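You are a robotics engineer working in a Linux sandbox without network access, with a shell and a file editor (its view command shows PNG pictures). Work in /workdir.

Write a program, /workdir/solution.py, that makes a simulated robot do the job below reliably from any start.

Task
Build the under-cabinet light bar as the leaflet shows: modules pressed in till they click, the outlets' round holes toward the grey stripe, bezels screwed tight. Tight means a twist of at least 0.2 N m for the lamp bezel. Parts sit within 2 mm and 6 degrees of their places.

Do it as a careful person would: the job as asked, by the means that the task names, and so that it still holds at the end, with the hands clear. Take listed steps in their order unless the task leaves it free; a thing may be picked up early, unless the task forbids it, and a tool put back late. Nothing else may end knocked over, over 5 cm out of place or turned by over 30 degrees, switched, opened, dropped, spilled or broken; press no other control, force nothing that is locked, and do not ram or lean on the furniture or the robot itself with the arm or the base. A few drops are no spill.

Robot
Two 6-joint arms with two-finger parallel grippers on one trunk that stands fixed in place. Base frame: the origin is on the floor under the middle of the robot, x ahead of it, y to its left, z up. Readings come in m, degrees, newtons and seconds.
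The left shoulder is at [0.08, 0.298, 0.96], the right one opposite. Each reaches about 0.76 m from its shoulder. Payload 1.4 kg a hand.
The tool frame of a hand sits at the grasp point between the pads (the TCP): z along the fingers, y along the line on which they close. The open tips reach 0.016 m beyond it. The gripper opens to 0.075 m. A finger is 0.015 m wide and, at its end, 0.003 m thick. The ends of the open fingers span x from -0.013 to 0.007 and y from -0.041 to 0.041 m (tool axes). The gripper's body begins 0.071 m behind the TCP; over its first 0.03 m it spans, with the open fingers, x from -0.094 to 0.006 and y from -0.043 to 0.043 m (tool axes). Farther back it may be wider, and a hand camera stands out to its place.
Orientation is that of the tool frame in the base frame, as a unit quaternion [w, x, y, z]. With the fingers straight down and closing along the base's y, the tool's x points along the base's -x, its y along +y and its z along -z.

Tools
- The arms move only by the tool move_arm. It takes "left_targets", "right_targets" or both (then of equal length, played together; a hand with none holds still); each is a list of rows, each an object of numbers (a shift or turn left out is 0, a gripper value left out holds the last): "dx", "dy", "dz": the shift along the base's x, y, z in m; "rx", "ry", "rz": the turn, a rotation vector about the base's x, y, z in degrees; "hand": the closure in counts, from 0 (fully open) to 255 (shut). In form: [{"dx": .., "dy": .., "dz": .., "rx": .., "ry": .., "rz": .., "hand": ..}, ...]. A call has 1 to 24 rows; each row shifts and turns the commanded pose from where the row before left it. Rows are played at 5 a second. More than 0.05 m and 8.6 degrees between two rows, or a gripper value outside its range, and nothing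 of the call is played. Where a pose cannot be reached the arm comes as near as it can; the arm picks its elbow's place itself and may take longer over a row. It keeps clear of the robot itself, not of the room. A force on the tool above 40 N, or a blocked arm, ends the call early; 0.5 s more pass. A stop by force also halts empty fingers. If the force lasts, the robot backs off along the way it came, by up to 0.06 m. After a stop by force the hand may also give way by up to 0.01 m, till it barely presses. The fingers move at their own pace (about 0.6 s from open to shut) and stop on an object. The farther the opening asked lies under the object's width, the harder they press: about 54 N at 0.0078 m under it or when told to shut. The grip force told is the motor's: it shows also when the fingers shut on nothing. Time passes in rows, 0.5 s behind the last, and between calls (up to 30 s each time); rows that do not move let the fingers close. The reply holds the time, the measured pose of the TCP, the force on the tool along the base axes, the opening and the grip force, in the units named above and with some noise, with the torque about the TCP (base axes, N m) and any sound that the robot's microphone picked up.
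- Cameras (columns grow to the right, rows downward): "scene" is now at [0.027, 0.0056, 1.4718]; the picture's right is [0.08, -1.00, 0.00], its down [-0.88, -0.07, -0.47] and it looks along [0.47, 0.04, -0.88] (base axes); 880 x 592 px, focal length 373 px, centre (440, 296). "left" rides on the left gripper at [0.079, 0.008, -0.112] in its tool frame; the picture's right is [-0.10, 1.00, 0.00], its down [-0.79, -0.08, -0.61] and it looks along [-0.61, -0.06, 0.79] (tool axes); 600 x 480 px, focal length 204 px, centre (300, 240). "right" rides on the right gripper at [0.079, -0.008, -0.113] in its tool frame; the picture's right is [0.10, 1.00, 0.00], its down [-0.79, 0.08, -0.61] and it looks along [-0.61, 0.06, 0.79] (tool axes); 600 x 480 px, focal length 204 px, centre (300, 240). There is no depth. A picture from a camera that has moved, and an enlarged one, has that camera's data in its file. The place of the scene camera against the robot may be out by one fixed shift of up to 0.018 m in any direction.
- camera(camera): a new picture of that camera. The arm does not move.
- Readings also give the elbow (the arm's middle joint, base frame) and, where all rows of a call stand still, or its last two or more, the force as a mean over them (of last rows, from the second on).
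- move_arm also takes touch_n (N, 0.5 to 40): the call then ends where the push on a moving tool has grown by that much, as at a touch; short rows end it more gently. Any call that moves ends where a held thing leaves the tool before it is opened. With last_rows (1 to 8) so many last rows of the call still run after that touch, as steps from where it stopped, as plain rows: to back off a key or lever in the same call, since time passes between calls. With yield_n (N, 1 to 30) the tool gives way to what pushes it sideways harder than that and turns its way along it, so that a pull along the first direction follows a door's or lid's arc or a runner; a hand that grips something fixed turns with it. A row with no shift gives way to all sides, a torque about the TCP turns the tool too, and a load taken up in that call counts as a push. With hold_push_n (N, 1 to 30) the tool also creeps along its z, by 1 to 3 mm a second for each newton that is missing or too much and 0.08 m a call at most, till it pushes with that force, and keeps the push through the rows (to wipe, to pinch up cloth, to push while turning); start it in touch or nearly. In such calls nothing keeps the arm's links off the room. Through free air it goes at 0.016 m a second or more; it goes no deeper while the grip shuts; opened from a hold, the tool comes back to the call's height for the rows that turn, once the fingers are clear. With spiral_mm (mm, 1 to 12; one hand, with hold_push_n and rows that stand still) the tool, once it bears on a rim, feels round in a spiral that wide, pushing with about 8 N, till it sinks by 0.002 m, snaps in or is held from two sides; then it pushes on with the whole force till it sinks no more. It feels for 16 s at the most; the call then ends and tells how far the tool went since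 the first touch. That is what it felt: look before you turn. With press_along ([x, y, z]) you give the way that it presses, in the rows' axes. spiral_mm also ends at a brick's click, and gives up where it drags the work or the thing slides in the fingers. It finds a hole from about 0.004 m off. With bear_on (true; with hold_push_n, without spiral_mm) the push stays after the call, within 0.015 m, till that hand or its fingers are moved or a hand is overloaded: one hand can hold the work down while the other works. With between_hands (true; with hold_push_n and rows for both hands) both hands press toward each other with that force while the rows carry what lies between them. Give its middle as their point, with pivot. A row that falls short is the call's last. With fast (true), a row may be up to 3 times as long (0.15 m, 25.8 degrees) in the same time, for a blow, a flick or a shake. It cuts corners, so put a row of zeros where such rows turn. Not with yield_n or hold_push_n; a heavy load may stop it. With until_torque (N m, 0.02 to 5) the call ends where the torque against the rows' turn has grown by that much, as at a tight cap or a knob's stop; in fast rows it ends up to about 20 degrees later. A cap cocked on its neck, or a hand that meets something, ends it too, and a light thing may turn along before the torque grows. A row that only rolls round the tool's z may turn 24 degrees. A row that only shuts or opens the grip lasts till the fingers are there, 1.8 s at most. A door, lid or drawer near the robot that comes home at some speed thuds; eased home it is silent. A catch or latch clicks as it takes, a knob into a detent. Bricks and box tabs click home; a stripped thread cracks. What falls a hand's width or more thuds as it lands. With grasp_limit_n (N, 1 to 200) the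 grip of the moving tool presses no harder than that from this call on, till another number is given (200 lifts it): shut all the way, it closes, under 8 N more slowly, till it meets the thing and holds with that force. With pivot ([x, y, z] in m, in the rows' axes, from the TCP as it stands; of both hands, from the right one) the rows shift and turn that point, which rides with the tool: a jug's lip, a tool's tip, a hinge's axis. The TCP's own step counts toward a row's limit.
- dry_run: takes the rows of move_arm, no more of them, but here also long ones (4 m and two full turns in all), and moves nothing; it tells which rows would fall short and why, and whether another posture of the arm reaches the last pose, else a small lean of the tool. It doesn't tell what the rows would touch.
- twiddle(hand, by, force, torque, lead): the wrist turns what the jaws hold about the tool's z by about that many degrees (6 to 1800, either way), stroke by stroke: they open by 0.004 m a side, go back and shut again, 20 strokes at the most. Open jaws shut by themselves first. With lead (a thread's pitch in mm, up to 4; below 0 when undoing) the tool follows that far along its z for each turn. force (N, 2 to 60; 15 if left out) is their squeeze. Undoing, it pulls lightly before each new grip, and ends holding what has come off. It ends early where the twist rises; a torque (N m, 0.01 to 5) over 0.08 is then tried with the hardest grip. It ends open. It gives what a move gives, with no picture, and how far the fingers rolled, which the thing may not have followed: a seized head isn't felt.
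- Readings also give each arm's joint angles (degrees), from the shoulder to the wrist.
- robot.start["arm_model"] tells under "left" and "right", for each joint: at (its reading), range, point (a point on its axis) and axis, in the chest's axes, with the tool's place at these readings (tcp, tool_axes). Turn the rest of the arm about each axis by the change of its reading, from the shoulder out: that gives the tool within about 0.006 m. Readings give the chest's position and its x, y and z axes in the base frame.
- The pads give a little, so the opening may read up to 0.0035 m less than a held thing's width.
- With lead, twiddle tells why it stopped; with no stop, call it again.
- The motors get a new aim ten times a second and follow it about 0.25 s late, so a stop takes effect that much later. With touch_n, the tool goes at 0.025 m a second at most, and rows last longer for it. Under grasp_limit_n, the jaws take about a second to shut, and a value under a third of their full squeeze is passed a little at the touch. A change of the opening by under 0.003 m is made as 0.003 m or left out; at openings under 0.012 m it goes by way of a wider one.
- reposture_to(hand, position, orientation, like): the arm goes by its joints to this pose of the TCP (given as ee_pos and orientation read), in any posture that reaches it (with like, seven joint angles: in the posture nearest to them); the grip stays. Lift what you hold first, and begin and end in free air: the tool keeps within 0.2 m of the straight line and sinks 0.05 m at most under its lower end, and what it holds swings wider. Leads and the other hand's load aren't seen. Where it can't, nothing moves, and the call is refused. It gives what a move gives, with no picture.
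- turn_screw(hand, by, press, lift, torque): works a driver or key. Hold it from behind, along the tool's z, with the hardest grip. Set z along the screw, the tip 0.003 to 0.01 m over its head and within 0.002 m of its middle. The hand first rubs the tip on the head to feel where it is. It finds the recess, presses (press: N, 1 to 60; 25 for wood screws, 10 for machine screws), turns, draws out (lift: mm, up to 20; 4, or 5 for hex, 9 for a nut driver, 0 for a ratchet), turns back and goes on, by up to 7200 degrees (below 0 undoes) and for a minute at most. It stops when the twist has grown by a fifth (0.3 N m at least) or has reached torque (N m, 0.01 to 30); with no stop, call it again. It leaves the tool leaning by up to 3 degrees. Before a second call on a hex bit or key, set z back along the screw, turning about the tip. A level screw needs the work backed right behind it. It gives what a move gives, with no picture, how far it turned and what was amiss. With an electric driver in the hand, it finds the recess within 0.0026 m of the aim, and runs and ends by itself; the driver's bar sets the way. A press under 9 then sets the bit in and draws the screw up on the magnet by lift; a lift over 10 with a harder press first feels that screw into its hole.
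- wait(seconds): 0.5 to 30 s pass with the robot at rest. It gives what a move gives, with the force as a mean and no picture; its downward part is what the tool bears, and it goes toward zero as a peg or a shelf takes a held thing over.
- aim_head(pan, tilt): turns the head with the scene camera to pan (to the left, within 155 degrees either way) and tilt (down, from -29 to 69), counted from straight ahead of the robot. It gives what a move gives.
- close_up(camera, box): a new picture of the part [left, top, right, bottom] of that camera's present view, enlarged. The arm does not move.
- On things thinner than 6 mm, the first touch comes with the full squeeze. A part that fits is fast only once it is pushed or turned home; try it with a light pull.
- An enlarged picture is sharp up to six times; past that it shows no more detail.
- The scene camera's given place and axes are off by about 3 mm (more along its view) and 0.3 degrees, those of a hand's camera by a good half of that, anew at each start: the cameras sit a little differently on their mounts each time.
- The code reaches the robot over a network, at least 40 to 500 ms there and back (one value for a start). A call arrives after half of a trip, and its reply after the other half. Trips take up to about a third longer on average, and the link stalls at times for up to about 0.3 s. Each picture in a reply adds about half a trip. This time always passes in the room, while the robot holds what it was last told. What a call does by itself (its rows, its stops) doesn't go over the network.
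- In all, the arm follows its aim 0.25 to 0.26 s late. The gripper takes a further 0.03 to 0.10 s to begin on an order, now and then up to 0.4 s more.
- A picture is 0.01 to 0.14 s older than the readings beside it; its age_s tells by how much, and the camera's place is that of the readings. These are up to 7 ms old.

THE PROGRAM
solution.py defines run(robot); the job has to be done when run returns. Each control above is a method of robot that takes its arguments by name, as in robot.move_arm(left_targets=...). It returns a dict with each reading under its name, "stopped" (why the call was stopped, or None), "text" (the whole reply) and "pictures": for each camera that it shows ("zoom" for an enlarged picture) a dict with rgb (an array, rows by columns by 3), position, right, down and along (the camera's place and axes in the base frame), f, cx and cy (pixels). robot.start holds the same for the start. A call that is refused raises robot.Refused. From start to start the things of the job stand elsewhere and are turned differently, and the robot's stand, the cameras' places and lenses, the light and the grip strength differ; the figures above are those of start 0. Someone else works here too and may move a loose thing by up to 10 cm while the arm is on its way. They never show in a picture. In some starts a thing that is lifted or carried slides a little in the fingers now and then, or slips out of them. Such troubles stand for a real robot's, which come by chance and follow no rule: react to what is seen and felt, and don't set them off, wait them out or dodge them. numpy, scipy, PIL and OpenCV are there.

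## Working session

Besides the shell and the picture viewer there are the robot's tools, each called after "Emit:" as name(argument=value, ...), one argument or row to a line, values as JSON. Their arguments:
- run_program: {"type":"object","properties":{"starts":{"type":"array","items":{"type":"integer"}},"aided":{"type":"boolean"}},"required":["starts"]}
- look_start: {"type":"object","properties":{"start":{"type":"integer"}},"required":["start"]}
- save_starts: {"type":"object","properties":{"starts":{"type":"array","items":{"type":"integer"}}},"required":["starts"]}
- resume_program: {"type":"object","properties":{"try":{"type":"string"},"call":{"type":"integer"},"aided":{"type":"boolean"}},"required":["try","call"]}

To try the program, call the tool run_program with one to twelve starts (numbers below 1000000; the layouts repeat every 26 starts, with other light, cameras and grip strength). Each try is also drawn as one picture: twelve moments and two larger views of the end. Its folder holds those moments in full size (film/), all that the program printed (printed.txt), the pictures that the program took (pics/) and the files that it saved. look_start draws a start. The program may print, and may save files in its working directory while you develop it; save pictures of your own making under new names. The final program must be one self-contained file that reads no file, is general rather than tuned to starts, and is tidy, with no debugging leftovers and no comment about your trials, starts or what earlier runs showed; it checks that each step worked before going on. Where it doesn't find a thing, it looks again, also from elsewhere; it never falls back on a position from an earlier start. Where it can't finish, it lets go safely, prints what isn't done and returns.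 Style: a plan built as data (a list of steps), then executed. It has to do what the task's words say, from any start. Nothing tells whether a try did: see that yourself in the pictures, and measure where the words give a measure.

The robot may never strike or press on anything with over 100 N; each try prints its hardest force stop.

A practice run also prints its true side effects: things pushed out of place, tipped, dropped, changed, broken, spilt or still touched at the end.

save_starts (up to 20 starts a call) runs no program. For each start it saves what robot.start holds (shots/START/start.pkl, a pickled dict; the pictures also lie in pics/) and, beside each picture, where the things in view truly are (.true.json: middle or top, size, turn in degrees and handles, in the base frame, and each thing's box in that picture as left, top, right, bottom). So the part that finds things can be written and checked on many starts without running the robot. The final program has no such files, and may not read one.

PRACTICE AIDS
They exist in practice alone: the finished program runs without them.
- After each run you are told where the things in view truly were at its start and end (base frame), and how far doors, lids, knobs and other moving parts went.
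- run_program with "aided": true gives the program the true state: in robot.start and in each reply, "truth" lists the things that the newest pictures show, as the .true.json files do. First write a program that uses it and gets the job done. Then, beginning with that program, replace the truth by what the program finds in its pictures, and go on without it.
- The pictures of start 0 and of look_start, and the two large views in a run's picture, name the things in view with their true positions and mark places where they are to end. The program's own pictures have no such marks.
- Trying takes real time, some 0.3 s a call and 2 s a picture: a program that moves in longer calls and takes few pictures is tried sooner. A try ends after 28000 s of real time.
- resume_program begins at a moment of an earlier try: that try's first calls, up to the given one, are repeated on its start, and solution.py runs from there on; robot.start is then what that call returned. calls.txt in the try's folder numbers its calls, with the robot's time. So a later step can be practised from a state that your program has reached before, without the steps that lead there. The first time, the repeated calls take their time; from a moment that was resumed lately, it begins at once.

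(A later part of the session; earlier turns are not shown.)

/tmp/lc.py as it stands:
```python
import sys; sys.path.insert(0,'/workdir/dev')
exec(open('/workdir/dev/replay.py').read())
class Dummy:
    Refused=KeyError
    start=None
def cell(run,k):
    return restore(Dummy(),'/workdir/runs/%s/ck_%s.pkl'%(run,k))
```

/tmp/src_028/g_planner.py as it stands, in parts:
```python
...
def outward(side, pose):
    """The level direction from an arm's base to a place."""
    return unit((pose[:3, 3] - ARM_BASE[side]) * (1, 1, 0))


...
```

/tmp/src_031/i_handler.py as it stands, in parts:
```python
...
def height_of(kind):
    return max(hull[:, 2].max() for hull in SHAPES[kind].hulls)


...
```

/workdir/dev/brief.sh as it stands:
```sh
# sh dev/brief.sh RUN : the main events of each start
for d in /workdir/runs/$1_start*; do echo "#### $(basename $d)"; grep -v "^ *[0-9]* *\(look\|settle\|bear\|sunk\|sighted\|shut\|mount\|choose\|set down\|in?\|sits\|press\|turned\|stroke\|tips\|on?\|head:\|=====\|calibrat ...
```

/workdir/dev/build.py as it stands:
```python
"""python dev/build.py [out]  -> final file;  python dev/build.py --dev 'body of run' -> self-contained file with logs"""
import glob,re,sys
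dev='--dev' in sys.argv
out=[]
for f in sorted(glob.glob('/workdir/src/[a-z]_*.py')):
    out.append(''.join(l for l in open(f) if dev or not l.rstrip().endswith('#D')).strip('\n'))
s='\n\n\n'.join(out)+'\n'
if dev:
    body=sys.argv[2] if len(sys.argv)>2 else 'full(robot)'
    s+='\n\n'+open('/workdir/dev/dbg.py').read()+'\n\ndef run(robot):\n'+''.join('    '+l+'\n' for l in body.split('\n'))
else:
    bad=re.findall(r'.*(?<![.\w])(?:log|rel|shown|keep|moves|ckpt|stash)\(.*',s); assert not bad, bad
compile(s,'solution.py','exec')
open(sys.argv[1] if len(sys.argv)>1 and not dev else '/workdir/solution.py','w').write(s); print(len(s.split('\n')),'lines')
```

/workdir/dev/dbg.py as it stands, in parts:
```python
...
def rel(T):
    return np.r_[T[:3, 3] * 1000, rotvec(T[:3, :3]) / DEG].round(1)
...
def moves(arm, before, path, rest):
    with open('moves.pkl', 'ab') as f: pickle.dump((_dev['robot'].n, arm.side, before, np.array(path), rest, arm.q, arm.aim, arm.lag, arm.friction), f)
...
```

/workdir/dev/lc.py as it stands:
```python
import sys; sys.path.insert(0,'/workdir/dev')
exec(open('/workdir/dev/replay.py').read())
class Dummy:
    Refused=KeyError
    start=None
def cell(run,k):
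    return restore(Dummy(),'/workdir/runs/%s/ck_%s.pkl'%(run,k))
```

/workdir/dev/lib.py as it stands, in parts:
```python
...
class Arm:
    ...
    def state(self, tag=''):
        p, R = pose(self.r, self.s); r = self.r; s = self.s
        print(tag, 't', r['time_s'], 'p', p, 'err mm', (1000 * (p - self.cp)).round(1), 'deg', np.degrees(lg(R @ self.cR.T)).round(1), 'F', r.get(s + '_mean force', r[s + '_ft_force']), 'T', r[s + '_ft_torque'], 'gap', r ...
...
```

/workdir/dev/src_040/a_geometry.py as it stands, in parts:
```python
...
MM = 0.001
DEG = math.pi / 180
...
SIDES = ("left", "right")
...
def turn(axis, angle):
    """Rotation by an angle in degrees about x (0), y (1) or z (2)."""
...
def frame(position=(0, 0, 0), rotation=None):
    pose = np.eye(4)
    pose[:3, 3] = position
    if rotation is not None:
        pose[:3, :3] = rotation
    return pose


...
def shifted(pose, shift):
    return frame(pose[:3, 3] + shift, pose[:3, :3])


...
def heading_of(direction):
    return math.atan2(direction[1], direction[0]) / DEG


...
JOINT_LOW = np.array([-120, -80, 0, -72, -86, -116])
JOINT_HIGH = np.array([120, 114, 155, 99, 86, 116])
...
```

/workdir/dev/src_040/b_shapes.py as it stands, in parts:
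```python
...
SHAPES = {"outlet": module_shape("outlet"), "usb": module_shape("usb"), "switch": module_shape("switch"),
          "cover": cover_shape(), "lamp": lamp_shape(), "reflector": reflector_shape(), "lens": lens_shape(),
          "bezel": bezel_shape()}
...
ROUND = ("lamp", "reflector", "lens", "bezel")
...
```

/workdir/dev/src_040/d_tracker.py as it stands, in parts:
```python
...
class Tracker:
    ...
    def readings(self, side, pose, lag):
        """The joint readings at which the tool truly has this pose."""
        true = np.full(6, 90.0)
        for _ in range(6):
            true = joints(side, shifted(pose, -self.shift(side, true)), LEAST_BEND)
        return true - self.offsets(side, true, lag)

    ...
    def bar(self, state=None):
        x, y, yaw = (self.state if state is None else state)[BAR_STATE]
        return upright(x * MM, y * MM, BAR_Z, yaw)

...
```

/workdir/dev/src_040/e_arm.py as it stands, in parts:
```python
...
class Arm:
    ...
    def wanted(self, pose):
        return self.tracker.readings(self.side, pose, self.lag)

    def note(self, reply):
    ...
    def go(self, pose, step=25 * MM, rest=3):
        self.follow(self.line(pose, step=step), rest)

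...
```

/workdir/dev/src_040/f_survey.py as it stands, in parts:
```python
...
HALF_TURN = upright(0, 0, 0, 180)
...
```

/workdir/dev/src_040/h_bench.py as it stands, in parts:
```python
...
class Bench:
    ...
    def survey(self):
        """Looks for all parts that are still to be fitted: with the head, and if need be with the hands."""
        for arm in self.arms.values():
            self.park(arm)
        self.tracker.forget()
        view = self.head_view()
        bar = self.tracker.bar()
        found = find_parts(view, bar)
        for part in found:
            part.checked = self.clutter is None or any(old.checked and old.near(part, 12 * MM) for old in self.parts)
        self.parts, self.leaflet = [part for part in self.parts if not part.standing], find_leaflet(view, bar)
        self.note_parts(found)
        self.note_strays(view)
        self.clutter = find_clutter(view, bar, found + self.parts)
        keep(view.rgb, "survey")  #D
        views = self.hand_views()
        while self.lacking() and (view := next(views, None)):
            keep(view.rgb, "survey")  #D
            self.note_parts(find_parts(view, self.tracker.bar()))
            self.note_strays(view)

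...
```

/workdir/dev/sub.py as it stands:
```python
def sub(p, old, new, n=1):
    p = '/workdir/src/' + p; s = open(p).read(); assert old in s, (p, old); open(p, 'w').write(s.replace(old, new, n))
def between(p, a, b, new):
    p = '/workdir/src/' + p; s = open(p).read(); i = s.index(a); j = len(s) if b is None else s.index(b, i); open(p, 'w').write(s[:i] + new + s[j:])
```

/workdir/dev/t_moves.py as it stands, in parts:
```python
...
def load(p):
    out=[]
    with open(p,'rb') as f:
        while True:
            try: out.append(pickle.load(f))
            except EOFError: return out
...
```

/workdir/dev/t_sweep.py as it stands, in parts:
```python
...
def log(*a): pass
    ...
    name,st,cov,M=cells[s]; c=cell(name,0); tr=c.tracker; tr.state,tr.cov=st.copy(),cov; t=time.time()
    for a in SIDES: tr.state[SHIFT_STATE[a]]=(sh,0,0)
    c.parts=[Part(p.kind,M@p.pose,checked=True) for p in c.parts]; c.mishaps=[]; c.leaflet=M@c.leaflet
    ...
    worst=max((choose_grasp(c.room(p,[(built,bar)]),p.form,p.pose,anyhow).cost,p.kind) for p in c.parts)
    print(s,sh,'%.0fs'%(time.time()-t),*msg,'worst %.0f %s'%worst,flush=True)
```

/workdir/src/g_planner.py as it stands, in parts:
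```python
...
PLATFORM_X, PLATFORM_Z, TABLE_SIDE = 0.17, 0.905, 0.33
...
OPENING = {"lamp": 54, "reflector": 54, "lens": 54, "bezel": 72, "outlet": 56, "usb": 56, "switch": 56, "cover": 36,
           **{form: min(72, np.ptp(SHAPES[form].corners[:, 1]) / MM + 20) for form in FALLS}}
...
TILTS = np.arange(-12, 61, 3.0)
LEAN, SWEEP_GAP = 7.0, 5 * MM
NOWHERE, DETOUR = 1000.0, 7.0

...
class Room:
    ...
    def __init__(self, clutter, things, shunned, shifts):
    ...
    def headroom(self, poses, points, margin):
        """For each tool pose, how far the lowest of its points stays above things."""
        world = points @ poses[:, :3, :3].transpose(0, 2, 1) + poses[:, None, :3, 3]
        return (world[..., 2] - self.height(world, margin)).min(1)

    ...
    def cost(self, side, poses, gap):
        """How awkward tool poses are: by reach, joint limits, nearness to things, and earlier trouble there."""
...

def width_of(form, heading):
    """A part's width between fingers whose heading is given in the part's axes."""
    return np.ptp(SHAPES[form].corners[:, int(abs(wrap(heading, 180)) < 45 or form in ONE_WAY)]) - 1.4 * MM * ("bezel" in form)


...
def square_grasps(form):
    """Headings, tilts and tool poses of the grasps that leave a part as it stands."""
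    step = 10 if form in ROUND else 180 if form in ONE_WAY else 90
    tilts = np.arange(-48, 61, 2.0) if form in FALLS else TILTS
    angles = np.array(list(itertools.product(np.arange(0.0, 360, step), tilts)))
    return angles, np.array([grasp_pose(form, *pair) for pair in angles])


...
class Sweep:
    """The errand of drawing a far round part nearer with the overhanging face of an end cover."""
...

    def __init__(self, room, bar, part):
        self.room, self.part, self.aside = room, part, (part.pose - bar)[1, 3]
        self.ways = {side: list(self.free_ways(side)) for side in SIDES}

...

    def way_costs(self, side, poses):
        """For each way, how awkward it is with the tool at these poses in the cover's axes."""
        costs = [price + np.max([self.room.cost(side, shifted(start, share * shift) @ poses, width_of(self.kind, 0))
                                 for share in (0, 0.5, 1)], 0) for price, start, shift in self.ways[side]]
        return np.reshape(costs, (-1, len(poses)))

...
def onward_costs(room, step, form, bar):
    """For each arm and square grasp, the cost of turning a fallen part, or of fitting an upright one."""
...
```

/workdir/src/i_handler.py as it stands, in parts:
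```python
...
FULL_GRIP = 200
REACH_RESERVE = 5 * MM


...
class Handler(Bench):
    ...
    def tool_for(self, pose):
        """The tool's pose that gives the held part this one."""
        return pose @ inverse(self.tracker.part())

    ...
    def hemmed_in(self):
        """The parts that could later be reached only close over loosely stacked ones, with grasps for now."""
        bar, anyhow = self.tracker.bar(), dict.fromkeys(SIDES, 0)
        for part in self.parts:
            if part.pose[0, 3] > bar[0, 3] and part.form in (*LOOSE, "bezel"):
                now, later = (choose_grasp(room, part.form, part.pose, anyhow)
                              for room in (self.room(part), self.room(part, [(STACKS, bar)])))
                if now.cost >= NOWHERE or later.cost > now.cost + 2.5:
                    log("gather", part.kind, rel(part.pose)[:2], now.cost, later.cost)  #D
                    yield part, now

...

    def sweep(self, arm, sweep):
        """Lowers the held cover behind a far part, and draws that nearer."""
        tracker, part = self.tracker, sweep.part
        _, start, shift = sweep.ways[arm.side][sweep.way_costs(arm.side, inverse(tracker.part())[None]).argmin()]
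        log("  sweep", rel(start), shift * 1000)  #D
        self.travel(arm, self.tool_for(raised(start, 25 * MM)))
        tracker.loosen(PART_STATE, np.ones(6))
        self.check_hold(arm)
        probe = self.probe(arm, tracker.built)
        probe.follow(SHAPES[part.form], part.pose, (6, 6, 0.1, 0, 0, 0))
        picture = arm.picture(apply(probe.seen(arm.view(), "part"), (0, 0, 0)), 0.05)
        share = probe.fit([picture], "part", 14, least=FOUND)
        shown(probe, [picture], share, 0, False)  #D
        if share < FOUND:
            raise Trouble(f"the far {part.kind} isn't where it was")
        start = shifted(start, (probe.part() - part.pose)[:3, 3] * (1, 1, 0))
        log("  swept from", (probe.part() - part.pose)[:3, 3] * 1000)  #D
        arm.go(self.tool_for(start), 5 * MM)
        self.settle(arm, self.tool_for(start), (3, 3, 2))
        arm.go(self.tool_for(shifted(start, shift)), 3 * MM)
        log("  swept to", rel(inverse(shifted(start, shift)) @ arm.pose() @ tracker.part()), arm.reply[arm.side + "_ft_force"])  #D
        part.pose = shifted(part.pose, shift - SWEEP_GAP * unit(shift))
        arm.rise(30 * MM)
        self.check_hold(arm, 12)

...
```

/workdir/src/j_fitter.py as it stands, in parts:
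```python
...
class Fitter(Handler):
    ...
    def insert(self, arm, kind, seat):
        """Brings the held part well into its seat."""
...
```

```bash
cd /workdir; python - <<'EOF'
import sys; sys.path.insert(0,'dev')
from t_moves import *
for n,side,(q0,aim0,lag0),path,rest,q,aim,lag,fr in load('runs/041_start10/moves.pkl'):
    if n in (50,60,62,64,96,97,104,114,117,119): print(n,q0,path[-1],q,aim,fr)
EOF
grep -n "def readings" -A16 src/d_tracker.py; grep -n "def tool" -A18 src/d_tracker.py; grep -h "\*\*" runs/03[2-8]*/out.txt | cut -c6-150 | sed 's/[0-9.]\+/N/g' | sort | uniq -c | sort -rn | head -20
```

```text
50 [-41.27  17.72  98.21  75.4  -57.54 -97.64] [-5.2  71.11 25.44 24.06 11.89 57.49] [-5.08 72.63 19.82 26.71 12.51 56.79] [-4.92 72.3  24.59 23.14 12.45 58.15] [0.27 1.19 0.85 0.92 0.55 0.66]
60 [-8.93 68.72 50.14  1.9   7.98 55.41] [-8.93 56.93 47.53 16.28  7.98 55.41] [-9.1  57.19 47.09 17.7   7.92 55.23] [-9.21 55.67 46.73 17.17  7.49 54.74] [0.28 1.26 0.8  0.89 0.49 0.67]
62 [-9.1  57.19 47.09 17.7   7.92 55.23] [ -61.13   53.37   35.16  110.84  -56.46 -107.45] [-54.68  52.76  33.41 101.18 -48.19 -86.04] [ -61.41   52.11   34.4   111.68  -56.95 -108.12] [0.28 1.27 0.76 0.84 0.49 0.67]
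64 [-54.7   52.77  33.39 101.38 -48.5  -86.73] [ -61.13   60.42   49.73   89.23  -56.46 -107.45] [ -61.2    61.72   48.95   90.23  -56.77 -108.74] [ -61.4    61.69   50.5    88.39  -56.95 -108.12] [0.28 1.27 0.76 0.84 0.49 0.67]
96 [-11.61  79.28  19.01  26.34  -4.33  -1.56] [-11.84  82.94  13.96  28.08  -4.2   -1.62] [-11.66  83.09  13.47  27.66  -4.36  -1.7 ] [-12.08  84.22  13.29  27.29  -4.04  -2.23] [0.24 1.29 0.67 0.79 0.53 0.69]
97 [-11.66  83.09  13.47  27.66  -4.36  -1.7 ] [-11.84  83.24  13.73  28.09  -4.03  -1.63] [-11.74  81.66  17.78  26.98  -3.89  -1.55] [-12.09  84.52  14.38  28.88  -3.49  -1.73] [0.25 1.27 0.65 0.79 0.53 0.69]
104 [-11.78  84.42  15.95  24.76  -3.92  -1.48] [-11.92  85.71  13.74  25.64  -4.12  -1.42] [-11.8   86.03  12.91  26.57  -4.26  -1.47] [-12.17  87.18  13.14  26.46  -4.64  -0.89] [0.25 1.48 0.6  0.83 0.52 0.69]
114 [-11.73  86.05  13.87  26.25  -4.    -1.46] [-11.73  85.49  14.04  25.96  -3.96  -1.4 ] [-11.71  84.15  16.81  24.19  -4.01  -1.23] [-11.69  84.13  14.68  25.15  -3.44  -0.72] [0.25 1.35 0.64 0.81 0.51 0.69]
117 [-11.66  84.08  16.89  24.01  -3.88  -1.23] [-11.66  78.97  20.36  25.63  -3.88  -1.23] [-11.67  79.86  23.54  24.42  -3.69  -1.05] [-11.62  77.75  20.94  26.42  -3.36  -0.55] [0.25 1.21 0.59 0.79 0.51 0.69]
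119 [-11.72  79.67  22.88  24.4   -3.79  -0.98] [-11.72  76.24  22.89  27.81  -3.79  -0.98] [-11.66  77.52  14.63  31.25  -3.55  -0.49] [-11.68  75.02  22.3   28.59  -3.27  -0.3 ] [0.25 1.21 0.59 0.79 0.51 0.69]
61:    def readings(self, side, pose, lag):
62-        """The joint readings at which the tool truly has this pose."""
63-        true = np.full(6, 90.0)
64-        for _ in range(6):
65-            true = joints(side, shifted(pose, -self.shift(side, true)), LEAST_BEND)
66-        return true - self.offsets(side, true, lag)
67-
68-    def camera(self, picture, state=None):
69-        state = self.state if state is None else state
70-        if picture.hand is None:
71-            return picture.read @ twist(state[SCENE_STATE])
72-        side, (q, lag, _) = picture.camera, picture.hand
73-        return self.tool(side, q, lag, state) @ self.mount(side, state)
74-
75-    def mount(self, side, state):
76-        return self.mounts[side] @ twist(state[ARM_STATE[side] + 9:ARM_STATE[side] + 15])
77-
57:    def tool(self, side, q, lag, state=None):
58-        true = q + self.offsets(side, q, lag, state)
59-        return shifted(forward(side, true), self.shift(side, true, state))
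60-
61-    def readings(self, side, pose, lag):
62-        """The joint readings at which the tool truly has this pose."""
63-        true = np.full(6, 90.0)
64-        for _ in range(6):
65-            true = joints(side, shifted(pose, -self.shift(side, true)), LEAST_BEND)
66-        return true - self.offsets(side, true, lag)
67-
68-    def camera(self, picture, state=None):
69-        state = self.state if state is None else state
70-        if picture.hand is None:
71-            return picture.read @ twist(state[SCENE_STATE])
72-        side, (q, lag, _) = picture.camera, picture.hand
73-        return self.tool(side, q, lag, state) @ self.mount(side, state)
74-
75-    def mount(self, side, state):
    127   ** heard: snap
     52   ** stopped in row N (left hand): the torque grew by the amount asked; the commanded pose is now the measured one
     32   ** stopped in row N (right hand): the torque grew by the amount asked; the commanded pose is now the measured one
      8   ** left hand out of reach, approached as far as the arm can: row N (row N: joint N at its end (N is at the shoulder); short by N m and N
      4   ** stopped in row N (right hand): the held thing left the tool; the commanded pose is now the measured one
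      3   ** stopped in row N (left hand): the held thing left the tool; the commanded pose is now the measured one
      2   ** stopped in row N (left hand): the arm was blocked; the commanded pose is now the measured one
      2   ** right hand out of reach, approached as far as the arm can: row N (row N: joint N at its end (N is at the shoulder); short by N m and N
      1   ** stopped in row N (right hand): the arm was blocked; the commanded pose is now the measured one
      1   ** stopped in row N (left hand): the arm was blocked (hand on something outside); the commanded pose is now the measured one
```

```bash
cd /workdir; python - <<'EOF'
exec(open('/workdir/dev/sub.py').read())
between('g_planner.py','''    def __init__(self, room, bar, part):''','''    def way_costs(''','''    def __init__(self, room, bar, part, hardship):
        self.room, self.part, self.aside, self.hardship = room, part, (part.pose - bar)[1, 3], hardship
        self.ways = {side: list(self.free_ways(side)) for side in SIDES}

    def free_ways(self, side):
        """Prices, the cover's first poses and its shifts, for the ways that lessen the hardship of taking the part."""
        part, corners, now = self.part, SHAPES[self.part.form].corners, self.hardship(self.part.pose)
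        behind = (corners[:, 0] + corners[:, 2]).max() + SWEEP_GAP
        level = max(4 * MM, height_of(part.form) - 12 * MM)
        for sign, angle in itertools.product((-1, 1), range(20, 76, 5)):
            axes = turn(2, heading_of(outward(side, part.pose)) + sign * angle)
            push, rotation = sign * axes[:, 1], axes @ turn(0, -sign * 45)
            edge = part.pose[:3, 3] - (behind - level) * push + (0, 0, level)
            start = frame(edge - rotation @ (29, sign * 7.75, 0) * MM, rotation)
            for length in np.arange(0, 61, 10) * MM:
                shift, gain = length * push, (length - SWEEP_GAP) * math.sin(angle * DEG) / MM
                room = min(self.room.headroom(shifted(pose, shift)[None], SHAPES[form].corners, 4)[0]
                           for form, pose in ((part.form, part.pose), (self.kind, start)))
                if room < -1 * MM or abs(self.aside + shift[1]) > max(TABLE_SIDE, abs(self.aside)):
                    break
                if gain > 8 and (then := min(20, self.hardship(shifted(part.pose, shift - SWEEP_GAP * push)))) < now - 3:
                    yield from ((then / 2 + abs(gain - 30) / 6, pose, shift) for pose in (start, start @ HALF_TURN))

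''')
sub('g_planner.py','''def width_of(form, heading):''','''def hardship_of(room, form, pose):
    """The cost of a part's easiest square grasp, if the arms should reach a little less far than they seem to."""
    room, grasps = copy.copy(room), pose @ square_grasps(form)[1]
    room.shifts = {side: shift - (REACH_RESERVE, 0, 0) for side, shift in room.shifts.items()}
    return min(room.cost(side, grasps, (OPENING[form] - 4) * MM).min() for side in SIDES)


def width_of(form, heading):''')
sub('g_planner.py','LEAN, SWEEP_GAP = 7.0, 5 * MM\n','LEAN, SWEEP_GAP, REACH_RESERVE = 7.0, 5 * MM, 5 * MM\n')
sub('i_handler.py','REACH_RESERVE = 5 * MM\n','')
between('i_handler.py','''        bar, anyhow = self.tracker.bar(), dict.fromkeys(SIDES, 0)
        for part in self.parts:
            if part.pose[0, 3] > bar[0, 3] and part.form in ROUND:''','''    def sweep(self''','''        bar = self.tracker.bar()
        for part in self.parts:
            if part.pose[0, 3] > bar[0, 3] and part.form in ROUND:
                hardship = functools.partial(hardship_of, self.room(part, [(built, bar)]), part.form)
                if hardship(part.pose) > 10:
                    sweep = Sweep(self.room(part), bar, part, hardship)
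                    log("far", part.kind, rel(part.pose)[:2], hardship(part.pose), [len(w) for w in sweep.ways.values()])  #D
                    if min(map(np.min, onward_costs(sweep.room, sweep, sweep.kind, bar).values())) < 25:
                        yield sweep

''')
sub('i_handler.py','''        arm.go(self.tool_for(shifted(start, shift)), 3 * MM)
''','''        for _ in range(2):
            arm.go(self.tool_for(shifted(start, shift)), 3 * MM)
''')
sub('e_arm.py','''        return self.tracker.readings(self.side, pose, self.lag)
''','''        return np.clip(self.tracker.readings(self.side, pose, self.lag), JOINT_LOW + 1, JOINT_HIGH - 1)
''')
s=open('/workdir/dev/t_sweep.py').read().replace("for a in SIDES: tr.state","for a in SIDES if sh else (): tr.state").replace("print(s,sh,","print(s,tr.state[[57,60]].round(),"); open('/workdir/dev/t_sweep.py','w').write(s)
EOF
grep -n "JOINT_LOW\|LEAST_BEND" src/* | head; python dev/t_sweep.py 0 > /tmp/o1.txt & python dev/t_sweep.py -22 > /tmp/o2.txt; wait; cat /tmp/o1.txt /tmp/o2.txt
```

```text
src/a_geometry.py:116:JOINT_LOW = np.array([-120, -80, 0, -72, -86, -116])
src/d_tracker.py:6:BACKLASH, LEAST_BEND = 0.13, 15.0
src/d_tracker.py:65:            true = joints(side, shifted(pose, -self.shift(side, true)), LEAST_BEND)
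src/e_arm.py:46:        return np.clip(self.tracker.readings(self.side, pose, self.lag), JOINT_LOW + 1, JOINT_HIGH - 1)
src/g_planner.py:84:        slack = np.minimum(q - JOINT_LOW, JOINT_HIGH - q)[:, [0, 1, 3, 4, 5]].min(1)
0 [-4.  1.] 5s worst 11 cover
1 [ 12. -10.] 1s worst 1 switch
2 [-10.   4.] 1s worst 10 cover
3 [-1. 10.] 3s worst 16 usb
4 [-14.   1.] 1s worst 0 usb
5 [3. 3.] 4s lens[ 770. -357.] r tilt 42 (ok -12.0) cost 6.8 shift [-26.  15.] first grasp r 39 7; worst 10 lens
6 [16.  8.] 1s worst 1 cover
7 [ -5. -16.] 3s bezel[687. -20.] l tilt 42 (ok 30.0) cost 2.1 shift [-37. -16.] first grasp r 42 7; worst 18 usb
8 [ 5. -8.] 4s bezel[687. -51.] r tilt 30 (ok -12.0) cost 0.8 shift [-25. -31.] first grasp l 42 2; worst 13 cover
9 [  4. -14.] 4s worst 6 outlet
10 [-27.  -4.] 7s bezel[680.  -5.] r tilt 33 (ok -12.0) cost 1.3 shift [-20. -35.] first grasp r 33 1; bezel[768. 196.] l tilt 60 (ok 51.0) cost 13.6 shift [-37. -33.] first grasp l 57 17; bezel[734. 166.] l tilt 57 (ok 36.0) cost 3.5 shift [-35. -19.] first grasp l 48 5; worst 17 outlet
11 [-2. -2.] 1s worst 3 outlet
12 [11. 17.] 4s lens[704. -26.] r tilt 39 (ok -12.0) cost 2.6 shift [-40.  -2.] first grasp l 33 5; worst 2 lens
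0 [-22. -22.] 6s worst 15 switch
1 [-22. -22.] 1s worst 4 switch
2 [-22. -22.] 1s worst 10 cover
3 [-22. -22.] 3s worst 30 usb
4 [-22. -22.] 1s worst 1 bezel
5 [-22. -22.] 5s lens[ 770. -357.] r tilt 54 (ok 42.0) cost 14.1 shift [-21.  21.] first grasp l 18 21; bezel[731. 171.] l tilt 42 (ok 33.0) cost 1.3 shift [-39. -32.] first grasp l 18 10; worst 1013 lens
6 [-22. -22.] 1s worst 11 cover
7 [-22. -22.] 3s bezel[687. -20.] l tilt 48 (ok 42.0) cost 3.1 shift [-37. -16.] first grasp r 0 7; worst 20 usb
8 [-22. -22.] 7s bezel[687. -51.] r tilt 39 (ok -12.0) cost 1.3 shift [-37.  16.] first grasp l 54 5; bezel[768. 323.] l tilt 54 (ok 45.0) cost 5.3 shift [-34. -36.] first grasp l 54 6; worst 14 cover
9 [-22. -22.] 4s worst 8 outlet
10 [-22. -22.] 3s bezel[680.  -5.] r tilt 42 (ok 33.0) cost 2.4 shift [-20. -35.] first grasp r 42 2; bezel[768. 196.] l tilt 60 (ok 48.0) cost 5.1 shift [-37. -33.] first grasp l 54 7; worst 22 outlet
11 [-22. -22.] 1s worst 14 outlet
12 [-22. -22.] 7s lens[704. -26.] r tilt 39 (ok 33.0) cost 10.0 shift [-49.  10.] first grasp l 36 16; bezel[689. 104.] l tilt 30 (ok -12.0) cost 0.6 shift [-39.  -9.] first grasp l 36 1; worst 6 lens
```

```bash
cd /workdir; python dev/build.py --dev && rm -rf dev/src_042 && cp -r src dev/src_042; python dev/t_plan.py 0 10 11 | cut -c1-400
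```

```text
2887 lines
10 11s [-26.9  -4.2] covL-3> covL27 covR0> covR21 outL9> outL45 outR46[s22 b0 -0](18)>8 outL45m7 usbR45> usbR36 swiR33 g: bezR51> g: bezL51> g:bezel:FAIL lamL39 lamR42 lamR27 refL30 refR33 refR21 lenL33 lenR33 lenR36 bezL33 bezR36 bezR24
11 4s [-1.9 -2. ] covL12 covR54(12)> covR12 outL27 outL45m5 usbR45m4 swiR21 lamL21 lamR30 lamR18 refL15 refR24 refR12 lenL15 lenR27 lenR24 bezL18 bezR24 bezR12
```

Emit:
run_program(
  starts=[62,63,83,90],
)

```text
start 62: the program ran to its end; ended at 2413 s after 1523 calls; force stops 0; side effects: none; picture: runs/042_start62/film.png
truly, at the start (base frame, m): reflector middle [0.455, -0.077, 0.746], turned 36.0 degrees; frosted lens middle [0.679, -0.235, 0.746], turned 166.0 degrees; reflector middle [0.443, 0.024, 0.746], turned -179.0 degrees; frosted lens middle [0.376, -0.152, 0.746], turned -19.0 degrees; reflector middle [0.467, -0.24, 0.746], turned -130.0 degrees; frosted lens middle [0.458, -0.164, 0.746], turned -80.0 degrees; end cover middle [0.464, -0.347, 0.755], turned 137.0 degrees; end cover middle [0.353, 0.188, 0.755], turned -35.0 degrees; lamp module middle [0.433, 0.22, 0.75], turned -37.0 degrees; lamp bezel middle [0.764, 0.196, 0.759], turned -109.0 degrees; lamp module middle [0.328, 0.061, 0.75], turned 130.0 degrees; lamp bezel middle [0.674, 0.088, 0.759], turned -80.0 degrees; lamp module middle [0.409, 0.368, 0.75], turned 167.0 degrees; lamp bezel middle [0.679, -0.004, 0.759], turned -75.0 degrees; outlet module middle [0.687, -0.093, 0.756], turned -111.0 degrees; outlet module middle [0.477, 0.096, 0.756], turned 141.0 degrees
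truly, at the end (base frame, m): frosted lens middle [0.576, -0.203, 0.802], turned 170.0 degrees; frosted lens middle [0.578, 0.141, 0.802], turned 15.0 degrees; frosted lens middle [0.576, -0.03, 0.802], turned -71.0 degrees; end cover middle [0.576, -0.254, 0.758], turned -90.0 degrees; end cover middle [0.578, 0.193, 0.758], turned 90.0 degrees; lamp bezel middle [0.576, -0.202, 0.793], turned -164.0 degrees; lamp bezel middle [0.576, -0.03, 0.793], turned -85.0 degrees; lamp bezel middle [0.577, 0.142, 0.793], turned 1.0 degrees; outlet module middle [0.577, 0.032, 0.768], turned -91.0 degrees; outlet module middle [0.577, 0.079, 0.768], turned -91.0 degrees; charger module middle [0.576, -0.092, 0.768], turned 91.0 degrees; switch module middle [0.576, -0.14, 0.768], turned -90.0 degrees; blue border tile middle [0.487, 0.523, 0.745], turned 2.0 degrees; yellow border tile middle [0.487, 0.467, 0.745], turned -1.0 degrees; blue border tile middle [0.487, 0.411, 0.745], turned -2.0 degrees; yellow border tile middle [0.488, 0.355, 0.745], turned 0.0 degrees

start 63: the program ran to its end; ended at 1566 s after 1053 calls; force stops 0; side effects: none; picture: runs/042_start63/film.png
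truly, at the start (base frame, m): reflector middle [0.317, 0.037, 0.746], turned 18.0 degrees; frosted lens middle [0.628, -0.189, 0.746], turned 37.0 degrees; reflector middle [0.437, -0.118, 0.746], turned 120.0 degrees; frosted lens middle [0.267, -0.171, 0.746], turned -97.0 degrees; reflector middle [0.362, -0.219, 0.746], turned -98.0 degrees; frosted lens middle [0.616, -0.308, 0.746], turned -143.0 degrees; end cover middle [0.732, -0.317, 0.755], turned -71.0 degrees; end cover middle [0.487, 0.261, 0.755], turned 48.0 degrees; lamp module middle [0.424, 0.027, 0.75], turned -56.0 degrees; lamp bezel middle [0.283, 0.124, 0.759], turned -77.0 degrees; lamp module middle [0.248, 0.219, 0.75], turned 18.0 degrees; lamp bezel middle [0.565, 0.257, 0.759], turned 0.0 degrees; lamp module middle [0.384, 0.126, 0.75], turned -65.0 degrees; lamp bezel middle [0.539, -0.341, 0.759], turned 8.0 degrees; outlet module middle [0.639, 0.037, 0.756], turned -63.0 degrees; outlet module middle [0.34, -0.082, 0.756], turned -164.0 degrees
truly, at the end (base frame, m): frosted lens middle [0.525, -0.03, 0.802], turned 39.0 degrees; reflector middle [0.525, -0.03, 0.794], turned 120.0 degrees; frosted lens middle [0.527, 0.143, 0.802], turned -38.0 degrees; frosted lens middle [0.523, -0.201, 0.802], turned -129.0 degrees; end cover middle [0.524, -0.252, 0.758], turned -91.0 degrees; end cover middle [0.527, 0.194, 0.758], turned 89.0 degrees; lamp bezel middle [0.525, -0.029, 0.793], turned -106.0 degrees; lamp bezel middle [0.527, 0.143, 0.793], turned -18.0 degrees; lamp module middle [0.525, -0.029, 0.783], turned -87.0 degrees; lamp bezel middle [0.523, -0.201, 0.793], turned 30.0 degrees; outlet module middle [0.526, 0.033, 0.768], turned -91.0 degrees; outlet module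 middle [0.526, 0.081, 0.768], turned -90.0 degrees; charger module middle [0.525, -0.091, 0.768], turned -90.0 degrees; switch module middle [0.524, -0.139, 0.768], turned 89.0 degrees; blue border tile middle [0.437, 0.523, 0.745], turned 2.0 degrees; yellow border tile middle [0.437, 0.467, 0.745], turned -1.0 degrees

start 83: the program ran to its end; ended at 1870 s after 1198 calls; force stops 0; side effects: none; picture: runs/042_start83/film.png
truly, at the start (base frame, m): reflector middle [0.624, 0.109, 0.746], turned 134.0 degrees; frosted lens middle [0.768, -0.358, 0.746], turned 172.0 degrees; reflector middle [0.406, -0.002, 0.746], turned -128.0 degrees; frosted lens middle [0.377, -0.22, 0.746], turned -110.0 degrees; reflector middle [0.434, -0.151, 0.746], turned -90.0 degrees; frosted lens middle [0.647, -0.235, 0.746], turned -17.0 degrees; end cover middle [0.453, -0.385, 0.755], turned 8.0 degrees; end cover middle [0.579, 0.23, 0.755], turned 1.0 degrees; lamp module middle [0.328, 0.066, 0.75], turned -13.0 degrees; lamp bezel middle [0.731, 0.17, 0.759], turned 31.0 degrees; lamp module middle [0.451, -0.098, 0.75], turned -174.0 degrees; lamp bezel middle [0.623, -0.026, 0.759], turned -93.0 degrees; lamp module middle [0.305, 0.159, 0.75], turned -36.0 degrees; lamp bezel middle [0.633, -0.144, 0.759], turned -80.0 degrees; outlet module middle [0.357, -0.135, 0.756], turned 27.0 degrees; outlet module middle [0.649, -0.328, 0.756], turned 18.0 degrees
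truly, at the end (base frame, m): frosted lens middle [0.527, -0.251, 0.802], turned 168.0 degrees; frosted lens middle [0.526, 0.093, 0.802], turned -70.0 degrees; frosted lens middle [0.526, -0.078, 0.802], turned -16.0 degrees; end cover middle [0.525, 0.145, 0.758], turned 90.0 degrees; end cover middle [0.526, -0.302, 0.758], turned -90.0 degrees; lamp bezel middle [0.526, -0.251, 0.793], turned -46.0 degrees; lamp bezel middle [0.525, 0.093, 0.793], turned -16.0 degrees; lamp bezel middle [0.525, -0.079, 0.793], turned -66.0 degrees; outlet module middle [0.525, 0.031, 0.768], turned -90.0 degrees; outlet module middle [0.525, -0.017, 0.768], turned -90.0 degrees; charger module middle [0.525, -0.141, 0.768], turned -90.0 degrees; switch module middle [0.525, -0.189, 0.768], turned 90.0 degrees; blue border tile middle [0.437, 0.473, 0.745], turned 2.0 degrees; yellow border tile middle [0.437, 0.417, 0.745], turned -1.0 degrees; blue border tile middle [0.437, 0.361, 0.745], turned -2.0 degrees; yellow border tile middle [0.522, 0.473, 0.745], turned 3.0 degrees

start 90: the program ran to its end; ended at 2215 s after 1347 calls; force stops 0; side effects: none; picture: runs/042_start90/film.png
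truly, at the start (base frame, m): reflector middle [0.457, 0.201, 0.746], turned -100.0 degrees; frosted lens middle [0.702, -0.027, 0.746], turned -137.0 degrees; reflector middle [0.376, 0.439, 0.746], turned -98.0 degrees; frosted lens middle [0.666, -0.117, 0.746], turned -31.0 degrees; reflector middle [0.481, 0.053, 0.746], turned -179.0 degrees; frosted lens middle [0.523, -0.179, 0.746], turned 70.0 degrees; end cover middle [0.701, -0.187, 0.755], turned 101.0 degrees; end cover middle [0.562, 0.427, 0.755], turned 169.0 degrees; lamp module middle [0.438, 0.291, 0.75], turned -45.0 degrees; lamp bezel middle [0.697, 0.281, 0.759], turned -131.0 degrees; lamp module middle [0.403, 0.14, 0.75], turned 14.0 degrees; lamp bezel middle [0.673, 0.433, 0.759], turned 62.0 degrees; lamp module middle [0.396, 0.021, 0.75], turned 90.0 degrees; lamp bezel middle [0.688, 0.103, 0.759], turned 23.0 degrees; outlet module middle [0.482, -0.001, 0.756], turned 95.0 degrees; outlet module middle [0.597, -0.209, 0.756], turned 71.0 degrees
truly, at the end (base frame, m): frosted lens middle [0.574, 0.294, 0.802], turned -45.0 degrees; frosted lens middle [0.574, -0.05, 0.802], turned -42.0 degrees; frosted lens middle [0.573, 0.122, 0.802], turned 100.0 degrees; end cover middle [0.574, -0.102, 0.758], turned -90.0 degrees; end cover middle [0.574, 0.346, 0.758], turned 90.0 degrees; lamp bezel middle [0.574, 0.122, 0.793], turned -119.0 degrees; lamp bezel middle [0.574, 0.294, 0.793], turned -138.0 degrees; lamp bezel middle [0.573, -0.05, 0.793], turned 24.0 degrees; outlet module middle [0.574, 0.232, 0.768], turned -90.0 degrees; outlet module middle [0.574, 0.184, 0.768], turned -90.0 degrees; charger module middle [0.573, 0.06, 0.768], turned -91.0 degrees; switch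 module middle [0.573, 0.012, 0.768], turned -90.0 degrees; yellow border tile middle [0.488, 0.505, 0.745], turned 0.0 degrees; blue border tile middle [0.487, 0.561, 0.745], turned -2.0 degrees; yellow border tile middle [0.487, 0.617, 0.745], turned -1.0 degrees; blue border tile middle [0.487, 0.673, 0.745], turned 2.0 degrees
```

```bash
cd /workdir; sh dev/brief.sh 042 170 | grep -v "stray?\|examine\|  far 0\|line up\|pinched" | head -150; python dev/stats.py 042
```

```text
#### 042_start62
  30 survey 19 cover(352,188)? cover(463,-347) outlet(688,-93) outlet(477,96) usb(700,-353) switch(565,-375) lamp(328,61) lamp(410,369) lamp(433,219) reflector(466,-240) 
  30 far bezel [679.4  -5.1] 1005.5009426576751 [34, 24]
  50   sweep [679.1  53.1 770.8 -15.3 -58.2 140.4] [-19.7 -34.8  -0. ]
  56   swept from [-1.   0.3  0. ]
left end cover: the right hand doesn't come to rest where it should
  86 survey 19 cover(287,-29) cover(464,-346) outlet(688,-93) outlet(478,96) usb(701,-353) switch(565,-375) lamp(330,61) lamp(435,219) lamp(412,368) reflector(467,-240) r
  86 far bezel [680.7  -6.4] 1005.5008493177241 [44, 26]
  97   sweep [685.6  51.6 770.8 -17.6 -56.2 135.8] [-22.8 -32.9  -0. ]
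 103   swept from [-2.6  0.7  0. ]
left end cover: the right hand doesn't come to rest where it should
 133 survey 19 cover(287,-26) cover(464,-346) outlet(688,-93) outlet(478,96) usb(701,-353) switch(564,-375) lamp(330,61) lamp(435,219) lamp(412,368) reflector(467,-240) r
 133 far bezel [678.   -7.8] 15.160652070212638 [32, 28]
 144   sweep [682.9  50.2 770.8 -17.6 -56.2 135.8] [-22.8 -32.9  -0. ]
 150   swept from [-1.3 -0.9  0. ]
 153   swept to [ 2.8 -5.5 -1.3 -0.7 -0.1  0.4] [4.0, 3.1, -2.2]
 176 survey 18 cover(290,-29) cover(464,-346) outlet(478,96) outlet(688,-93) usb(701,-353) switch(564,-375) lamp(330,61) lamp(435,219) lamp(412,368) reflector(467,-240) r
 176 far bezel [682.   93.8] 14.184168571023147 [98, 70]
 188   sweep [693.9  36.8 770.8 -43.  -16.3  39.5] [-26.6  29.9   0. ]
 194   swept from [-2.9  0.8  0. ]
 197   swept to [-1.7 -7.5 -1.4 -1.3  0.2 -0.6] [5.9, -2.1, -1.8]
 218 survey 18 cover(346,186) cover(464,-346) outlet(478,96) outlet(688,-93) usb(701,-353) switch(564,-375) lamp(330,61) lamp(435,219) lamp(412,368) reflector(467,-240) r
 218 far bezel [767.4 195.4] 1013.0002589449274 [160, 18]
 229   sweep [781.  251.9 770.8  42.8 -17.  -41.1] [-20.6 -21.8  -0. ]
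 235   swept from [0.7 2.7 0. ]
 241   swept to [ 1.6  5.3  0.5  1.1 -0.4  1. ] [9.3, -0.1, -2.2]
 263 survey 18 cover(464,-346) cover(332,-32) outlet(478,96) outlet(688,-92) usb(701,-353) switch(564,-375) lamp(435,219) lamp(330,61) lamp(412,368) reflector(467,-240) r
 263 far bezel [752.5 179.1] 1013.0000173160955 [90, 16]
 273   sweep [777.1 231.9 770.8  41.4 -21.5 -52. ] [-32.7 -23.   -0. ]
 279   swept from [1.9 2.5 0. ]
 282   swept to [-0.1  8.1  0.7  1.4 -0.2  0.8] [9.0, -0.7, -3.7]
 305 survey 19 cover(464,-346) cover(328,-65) outlet(478,96) outlet(688,-92) usb(701,-353) switch(564,-375) lamp(330,62) lamp(435,219) lamp(412,369) reflector(456,-76) re
 657 gather bezel [661.7 -32.2] 0.5860051918373722 10.568325822947696
 678 gather bezel [663.1 116.8] 0.06384874619813029 5.274583790923889
right lens: the right arm didn't get where it was sent
1078 survey 4 lens(680,-236) bezel(347,-240) bezel(332,185) bezel(731,164)
1523 FINISHED
0:35@30 t1:108@64 t2:194@111 1:609@357 2:691@411 3:787@477 4:899@552 5:997@621 6:1042@657 7:1178@746 8:1271@814 9:1317@851 10:1364@887 11:1414@925 12:1452@959 13:1526@1012 14:1599@1064 t3:1602@1066 15:1683@1126 16:1905@1240 17:2146@1376 18:2403@1518 
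#### 042_start63
  30 survey 18 cover(487,260) cover(733,-320) outlet(339,-82) outlet(639,36) usb(706,-400) switch(365,-365) lamp(248,219) lamp(383,126) lamp(423,26) reflector(361,-220) r
1053 FINISHED
0:37@30 1:108@82 2:197@149 3:270@204 4:346@263 5:412@309 6:456@344 7:511@384 8:568@424 9:614@462 10:662@499 11:710@536 12:750@571 13:825@623 14:892@671 15:959@723 16:1162@830 17:1364@944 18:1555@1048 
#### 042_start83
  30 survey 18 cover(578,230) cover(450,-384) outlet(647,-328) outlet(355,-135) usb(308,-215) switch(442,-250) lamp(327,66) lamp(303,160) lamp(450,-98) reflector(432,-150
  30 far lens [ 767.9 -358.7] 1008.3561096181298 [18, 42]
  42   sweep [ 784.6 -401.7  749.5  -40.7  -23.6   57. ] [-26.   14.9   0. ]
  48   swept from [-0.9 -0.8  0. ]
  55   swept to [-1.4  0.9 -2.6 -0.3  0.2 -0.3] [9.8, -2.0, -3.8]
  78 survey 18 cover(424,174)? cover(577,229) outlet(647,-328) outlet(355,-135) usb(308,-215) switch(443,-250) lamp(327,65) lamp(303,159) lamp(450,-98) reflector(432,-150
 467 gather bezel [621.2 -26.3] 0.05320731817200822 3.4179143718507152
1198 FINISHED
0:36@30 1:185@116 2:303@200 3:365@247 4:454@309 5:502@347 6:546@383 7:603@424 8:662@467 9:744@530 10:795@569 11:840@603 12:938@668 13:1014@720 14:1088@772 15:1194@843 16:1393@950 17:1602@1059 18:1860@1193 
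#### 042_start90
  30 survey 20 cover(701,-187)? cover(563,427) outlet(480,-1) outlet(597,-209) usb(304,-126) switch(390,-179) lamp(396,20) lamp(402,139) lamp(437,290) reflector(456,200) 
  30 far lens [704.1 -27.5] 1005.5003977001301 [190, 188]
  43   sweep [732.4   8.9 749.5  37.9 -30.1 -72.7] [-39.  -9.  -0.]
  49   swept from [-1.9 -0.2  0. ]
  52   swept to [-2.7 -1.1 -2.3  0.3  0.3  0.1] [-2.6, 2.3, -2.9]
  73 survey 20 cover(354,248) cover(701,-186)? outlet(480,-1) outlet(596,-209) usb(304,-124) switch(391,-179) lamp(396,20) lamp(403,140) lamp(437,290) reflector(456,200) 
 407 gather lens [665.1 -35.9] 1.8649967977598125 1006.5107511514742
right lens: the fingers didn't get hold of the lens
 818 survey 6 lens(666,-117)! bezel(671,434) bezel(686,103) bezel(697,281)
 897   ** stopped in row 5 (left hand): the held thing left the tool; the commanded pose is now the measured one
left bezel: the left arm was stopped: stopped in row 5 (left hand): the held thing left the tool; the commanded pose is now the measured one
 898 LOST bezel [637.9 364.1 843.5   0.2   0.2  -4.9]
 908 survey 4 bezel(687,103) bezel(697,281)
 908 survey 0 bezel(687,103) bezel(697,281)
 913 survey 0 bezel(687,103) bezel(697,281)
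 913 survey 1 bezel(687,103) bezel(697,281) bezel on its side(537,413)!
 938   turn cost 0.4
 974   turn cost 0.3
1347 FINISHED
0:38@30 1:178@107 2:314@193 3:414@261 4:520@327 5:579@366 6:638@407 7:748@475 8:799@514 9:863@557 10:914@594 11:956@628 12:1013@666 13:1094@717 14:1204@789 t1:1233@804 15:1344@879 t2:1377@897 16:1757@1098 17:1958@1205 18:2198@1341 
## 042_start62
lcov:T lcov:T lcov:TTTTTTis rcov:TTis fout:TTis sout:TTis Umod:TTis sswi:Tis llam:TTTis(0.1 0.1 1.2 0) mlam:TTis rlam:Tis lref:Tis mref:Tis rref:Tis llen:Tis mlen:Tis rlen: rlen:Tis(-1.3 0.7 0.3 0) lbez:Ti!1076!1081s mbez:Ti!1081!1085s rbez:TTi!1074!1088s
## 042_start63
lcov:Tiis rcov:TTis(0.0 0.1 -4.3 1)s fout:Tis(0.2 0.3 2.6 3)p sout:TTis Umod:Tis sswi:Tis llam:Tis(0.0 0.2 1.7 2) mlam:Tis rlam:Tis lref:Tis mref:Tis rref:Tis llen:Tis mlen:Tis rlen:Tis lbez:Ti!1067!1073s mbez:Ti!1076!1082s(0.4 -1.2 1.2 0) rbez:Ti!1065!1074s(-0.8 -0.6 1.2 0)
## 042_start83
lcov:TTis(-0.4 0.3 -0.1 2) rcov:TTiis fout:Tiis sout:TTis Umod:Tis sswi:Tis llam:Tis mlam:Tis rlam:TTis lref:Tis mref:Tis(-0.7 -1.6 0.3 0) rref:TTis llen:Tis mlen:Tis rlen:TTis lbez:Ti!1075!1094s mbez:Ti!1091!1095s(-0.4 -1.0 1.2 0) rbez:TTi!1070!1081s(0.6 -0.8 1.3 0)
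## 042_start90
lcov:TTis(-0.1 1.3 0.7 0) rcov:TTiis fout:TTis sout:TTis(-0.4 -0.1 1.8 3) Umod:Tis sswi:Tis llam:TTis mlam:Tis rlam:Tis lref:Tis mref:Tis rref:Tis llen:Tis mlen:TTis rlen:T rlen:Tis lbez:T lbez:TTTi!1082!1088s mbez:Ti!1077!1080s rbez:Ti!1089!1100s
part 665 [0.67, 0.78, 0.84] 0.00 90:422 llam; 0.46 90:968 lbez; 0.48 63:192 fout; 0.52 90:973 lbez; 0.54 90:146 rcov; 0.57 62:1087 rlen; 0.57 63:384 llam; 0.59 90:417 llam; 0.61 62:1390 rbez; 0.61 62:284 lcov;
bar 375 [0.7, 0.82, 0.86] 0.00 63:272 Umod; 0.00 63:90 rcov; 0.00 83:1068 rbez; 0.00 83:778 rlen; 0.00 90:333 Umod; 0.56 62:1387 rbez; 0.57 90:372 sswi; 0.59 62:560 Umod; 0.61 62:713 llam; 0.62 90:888 lbez;
```

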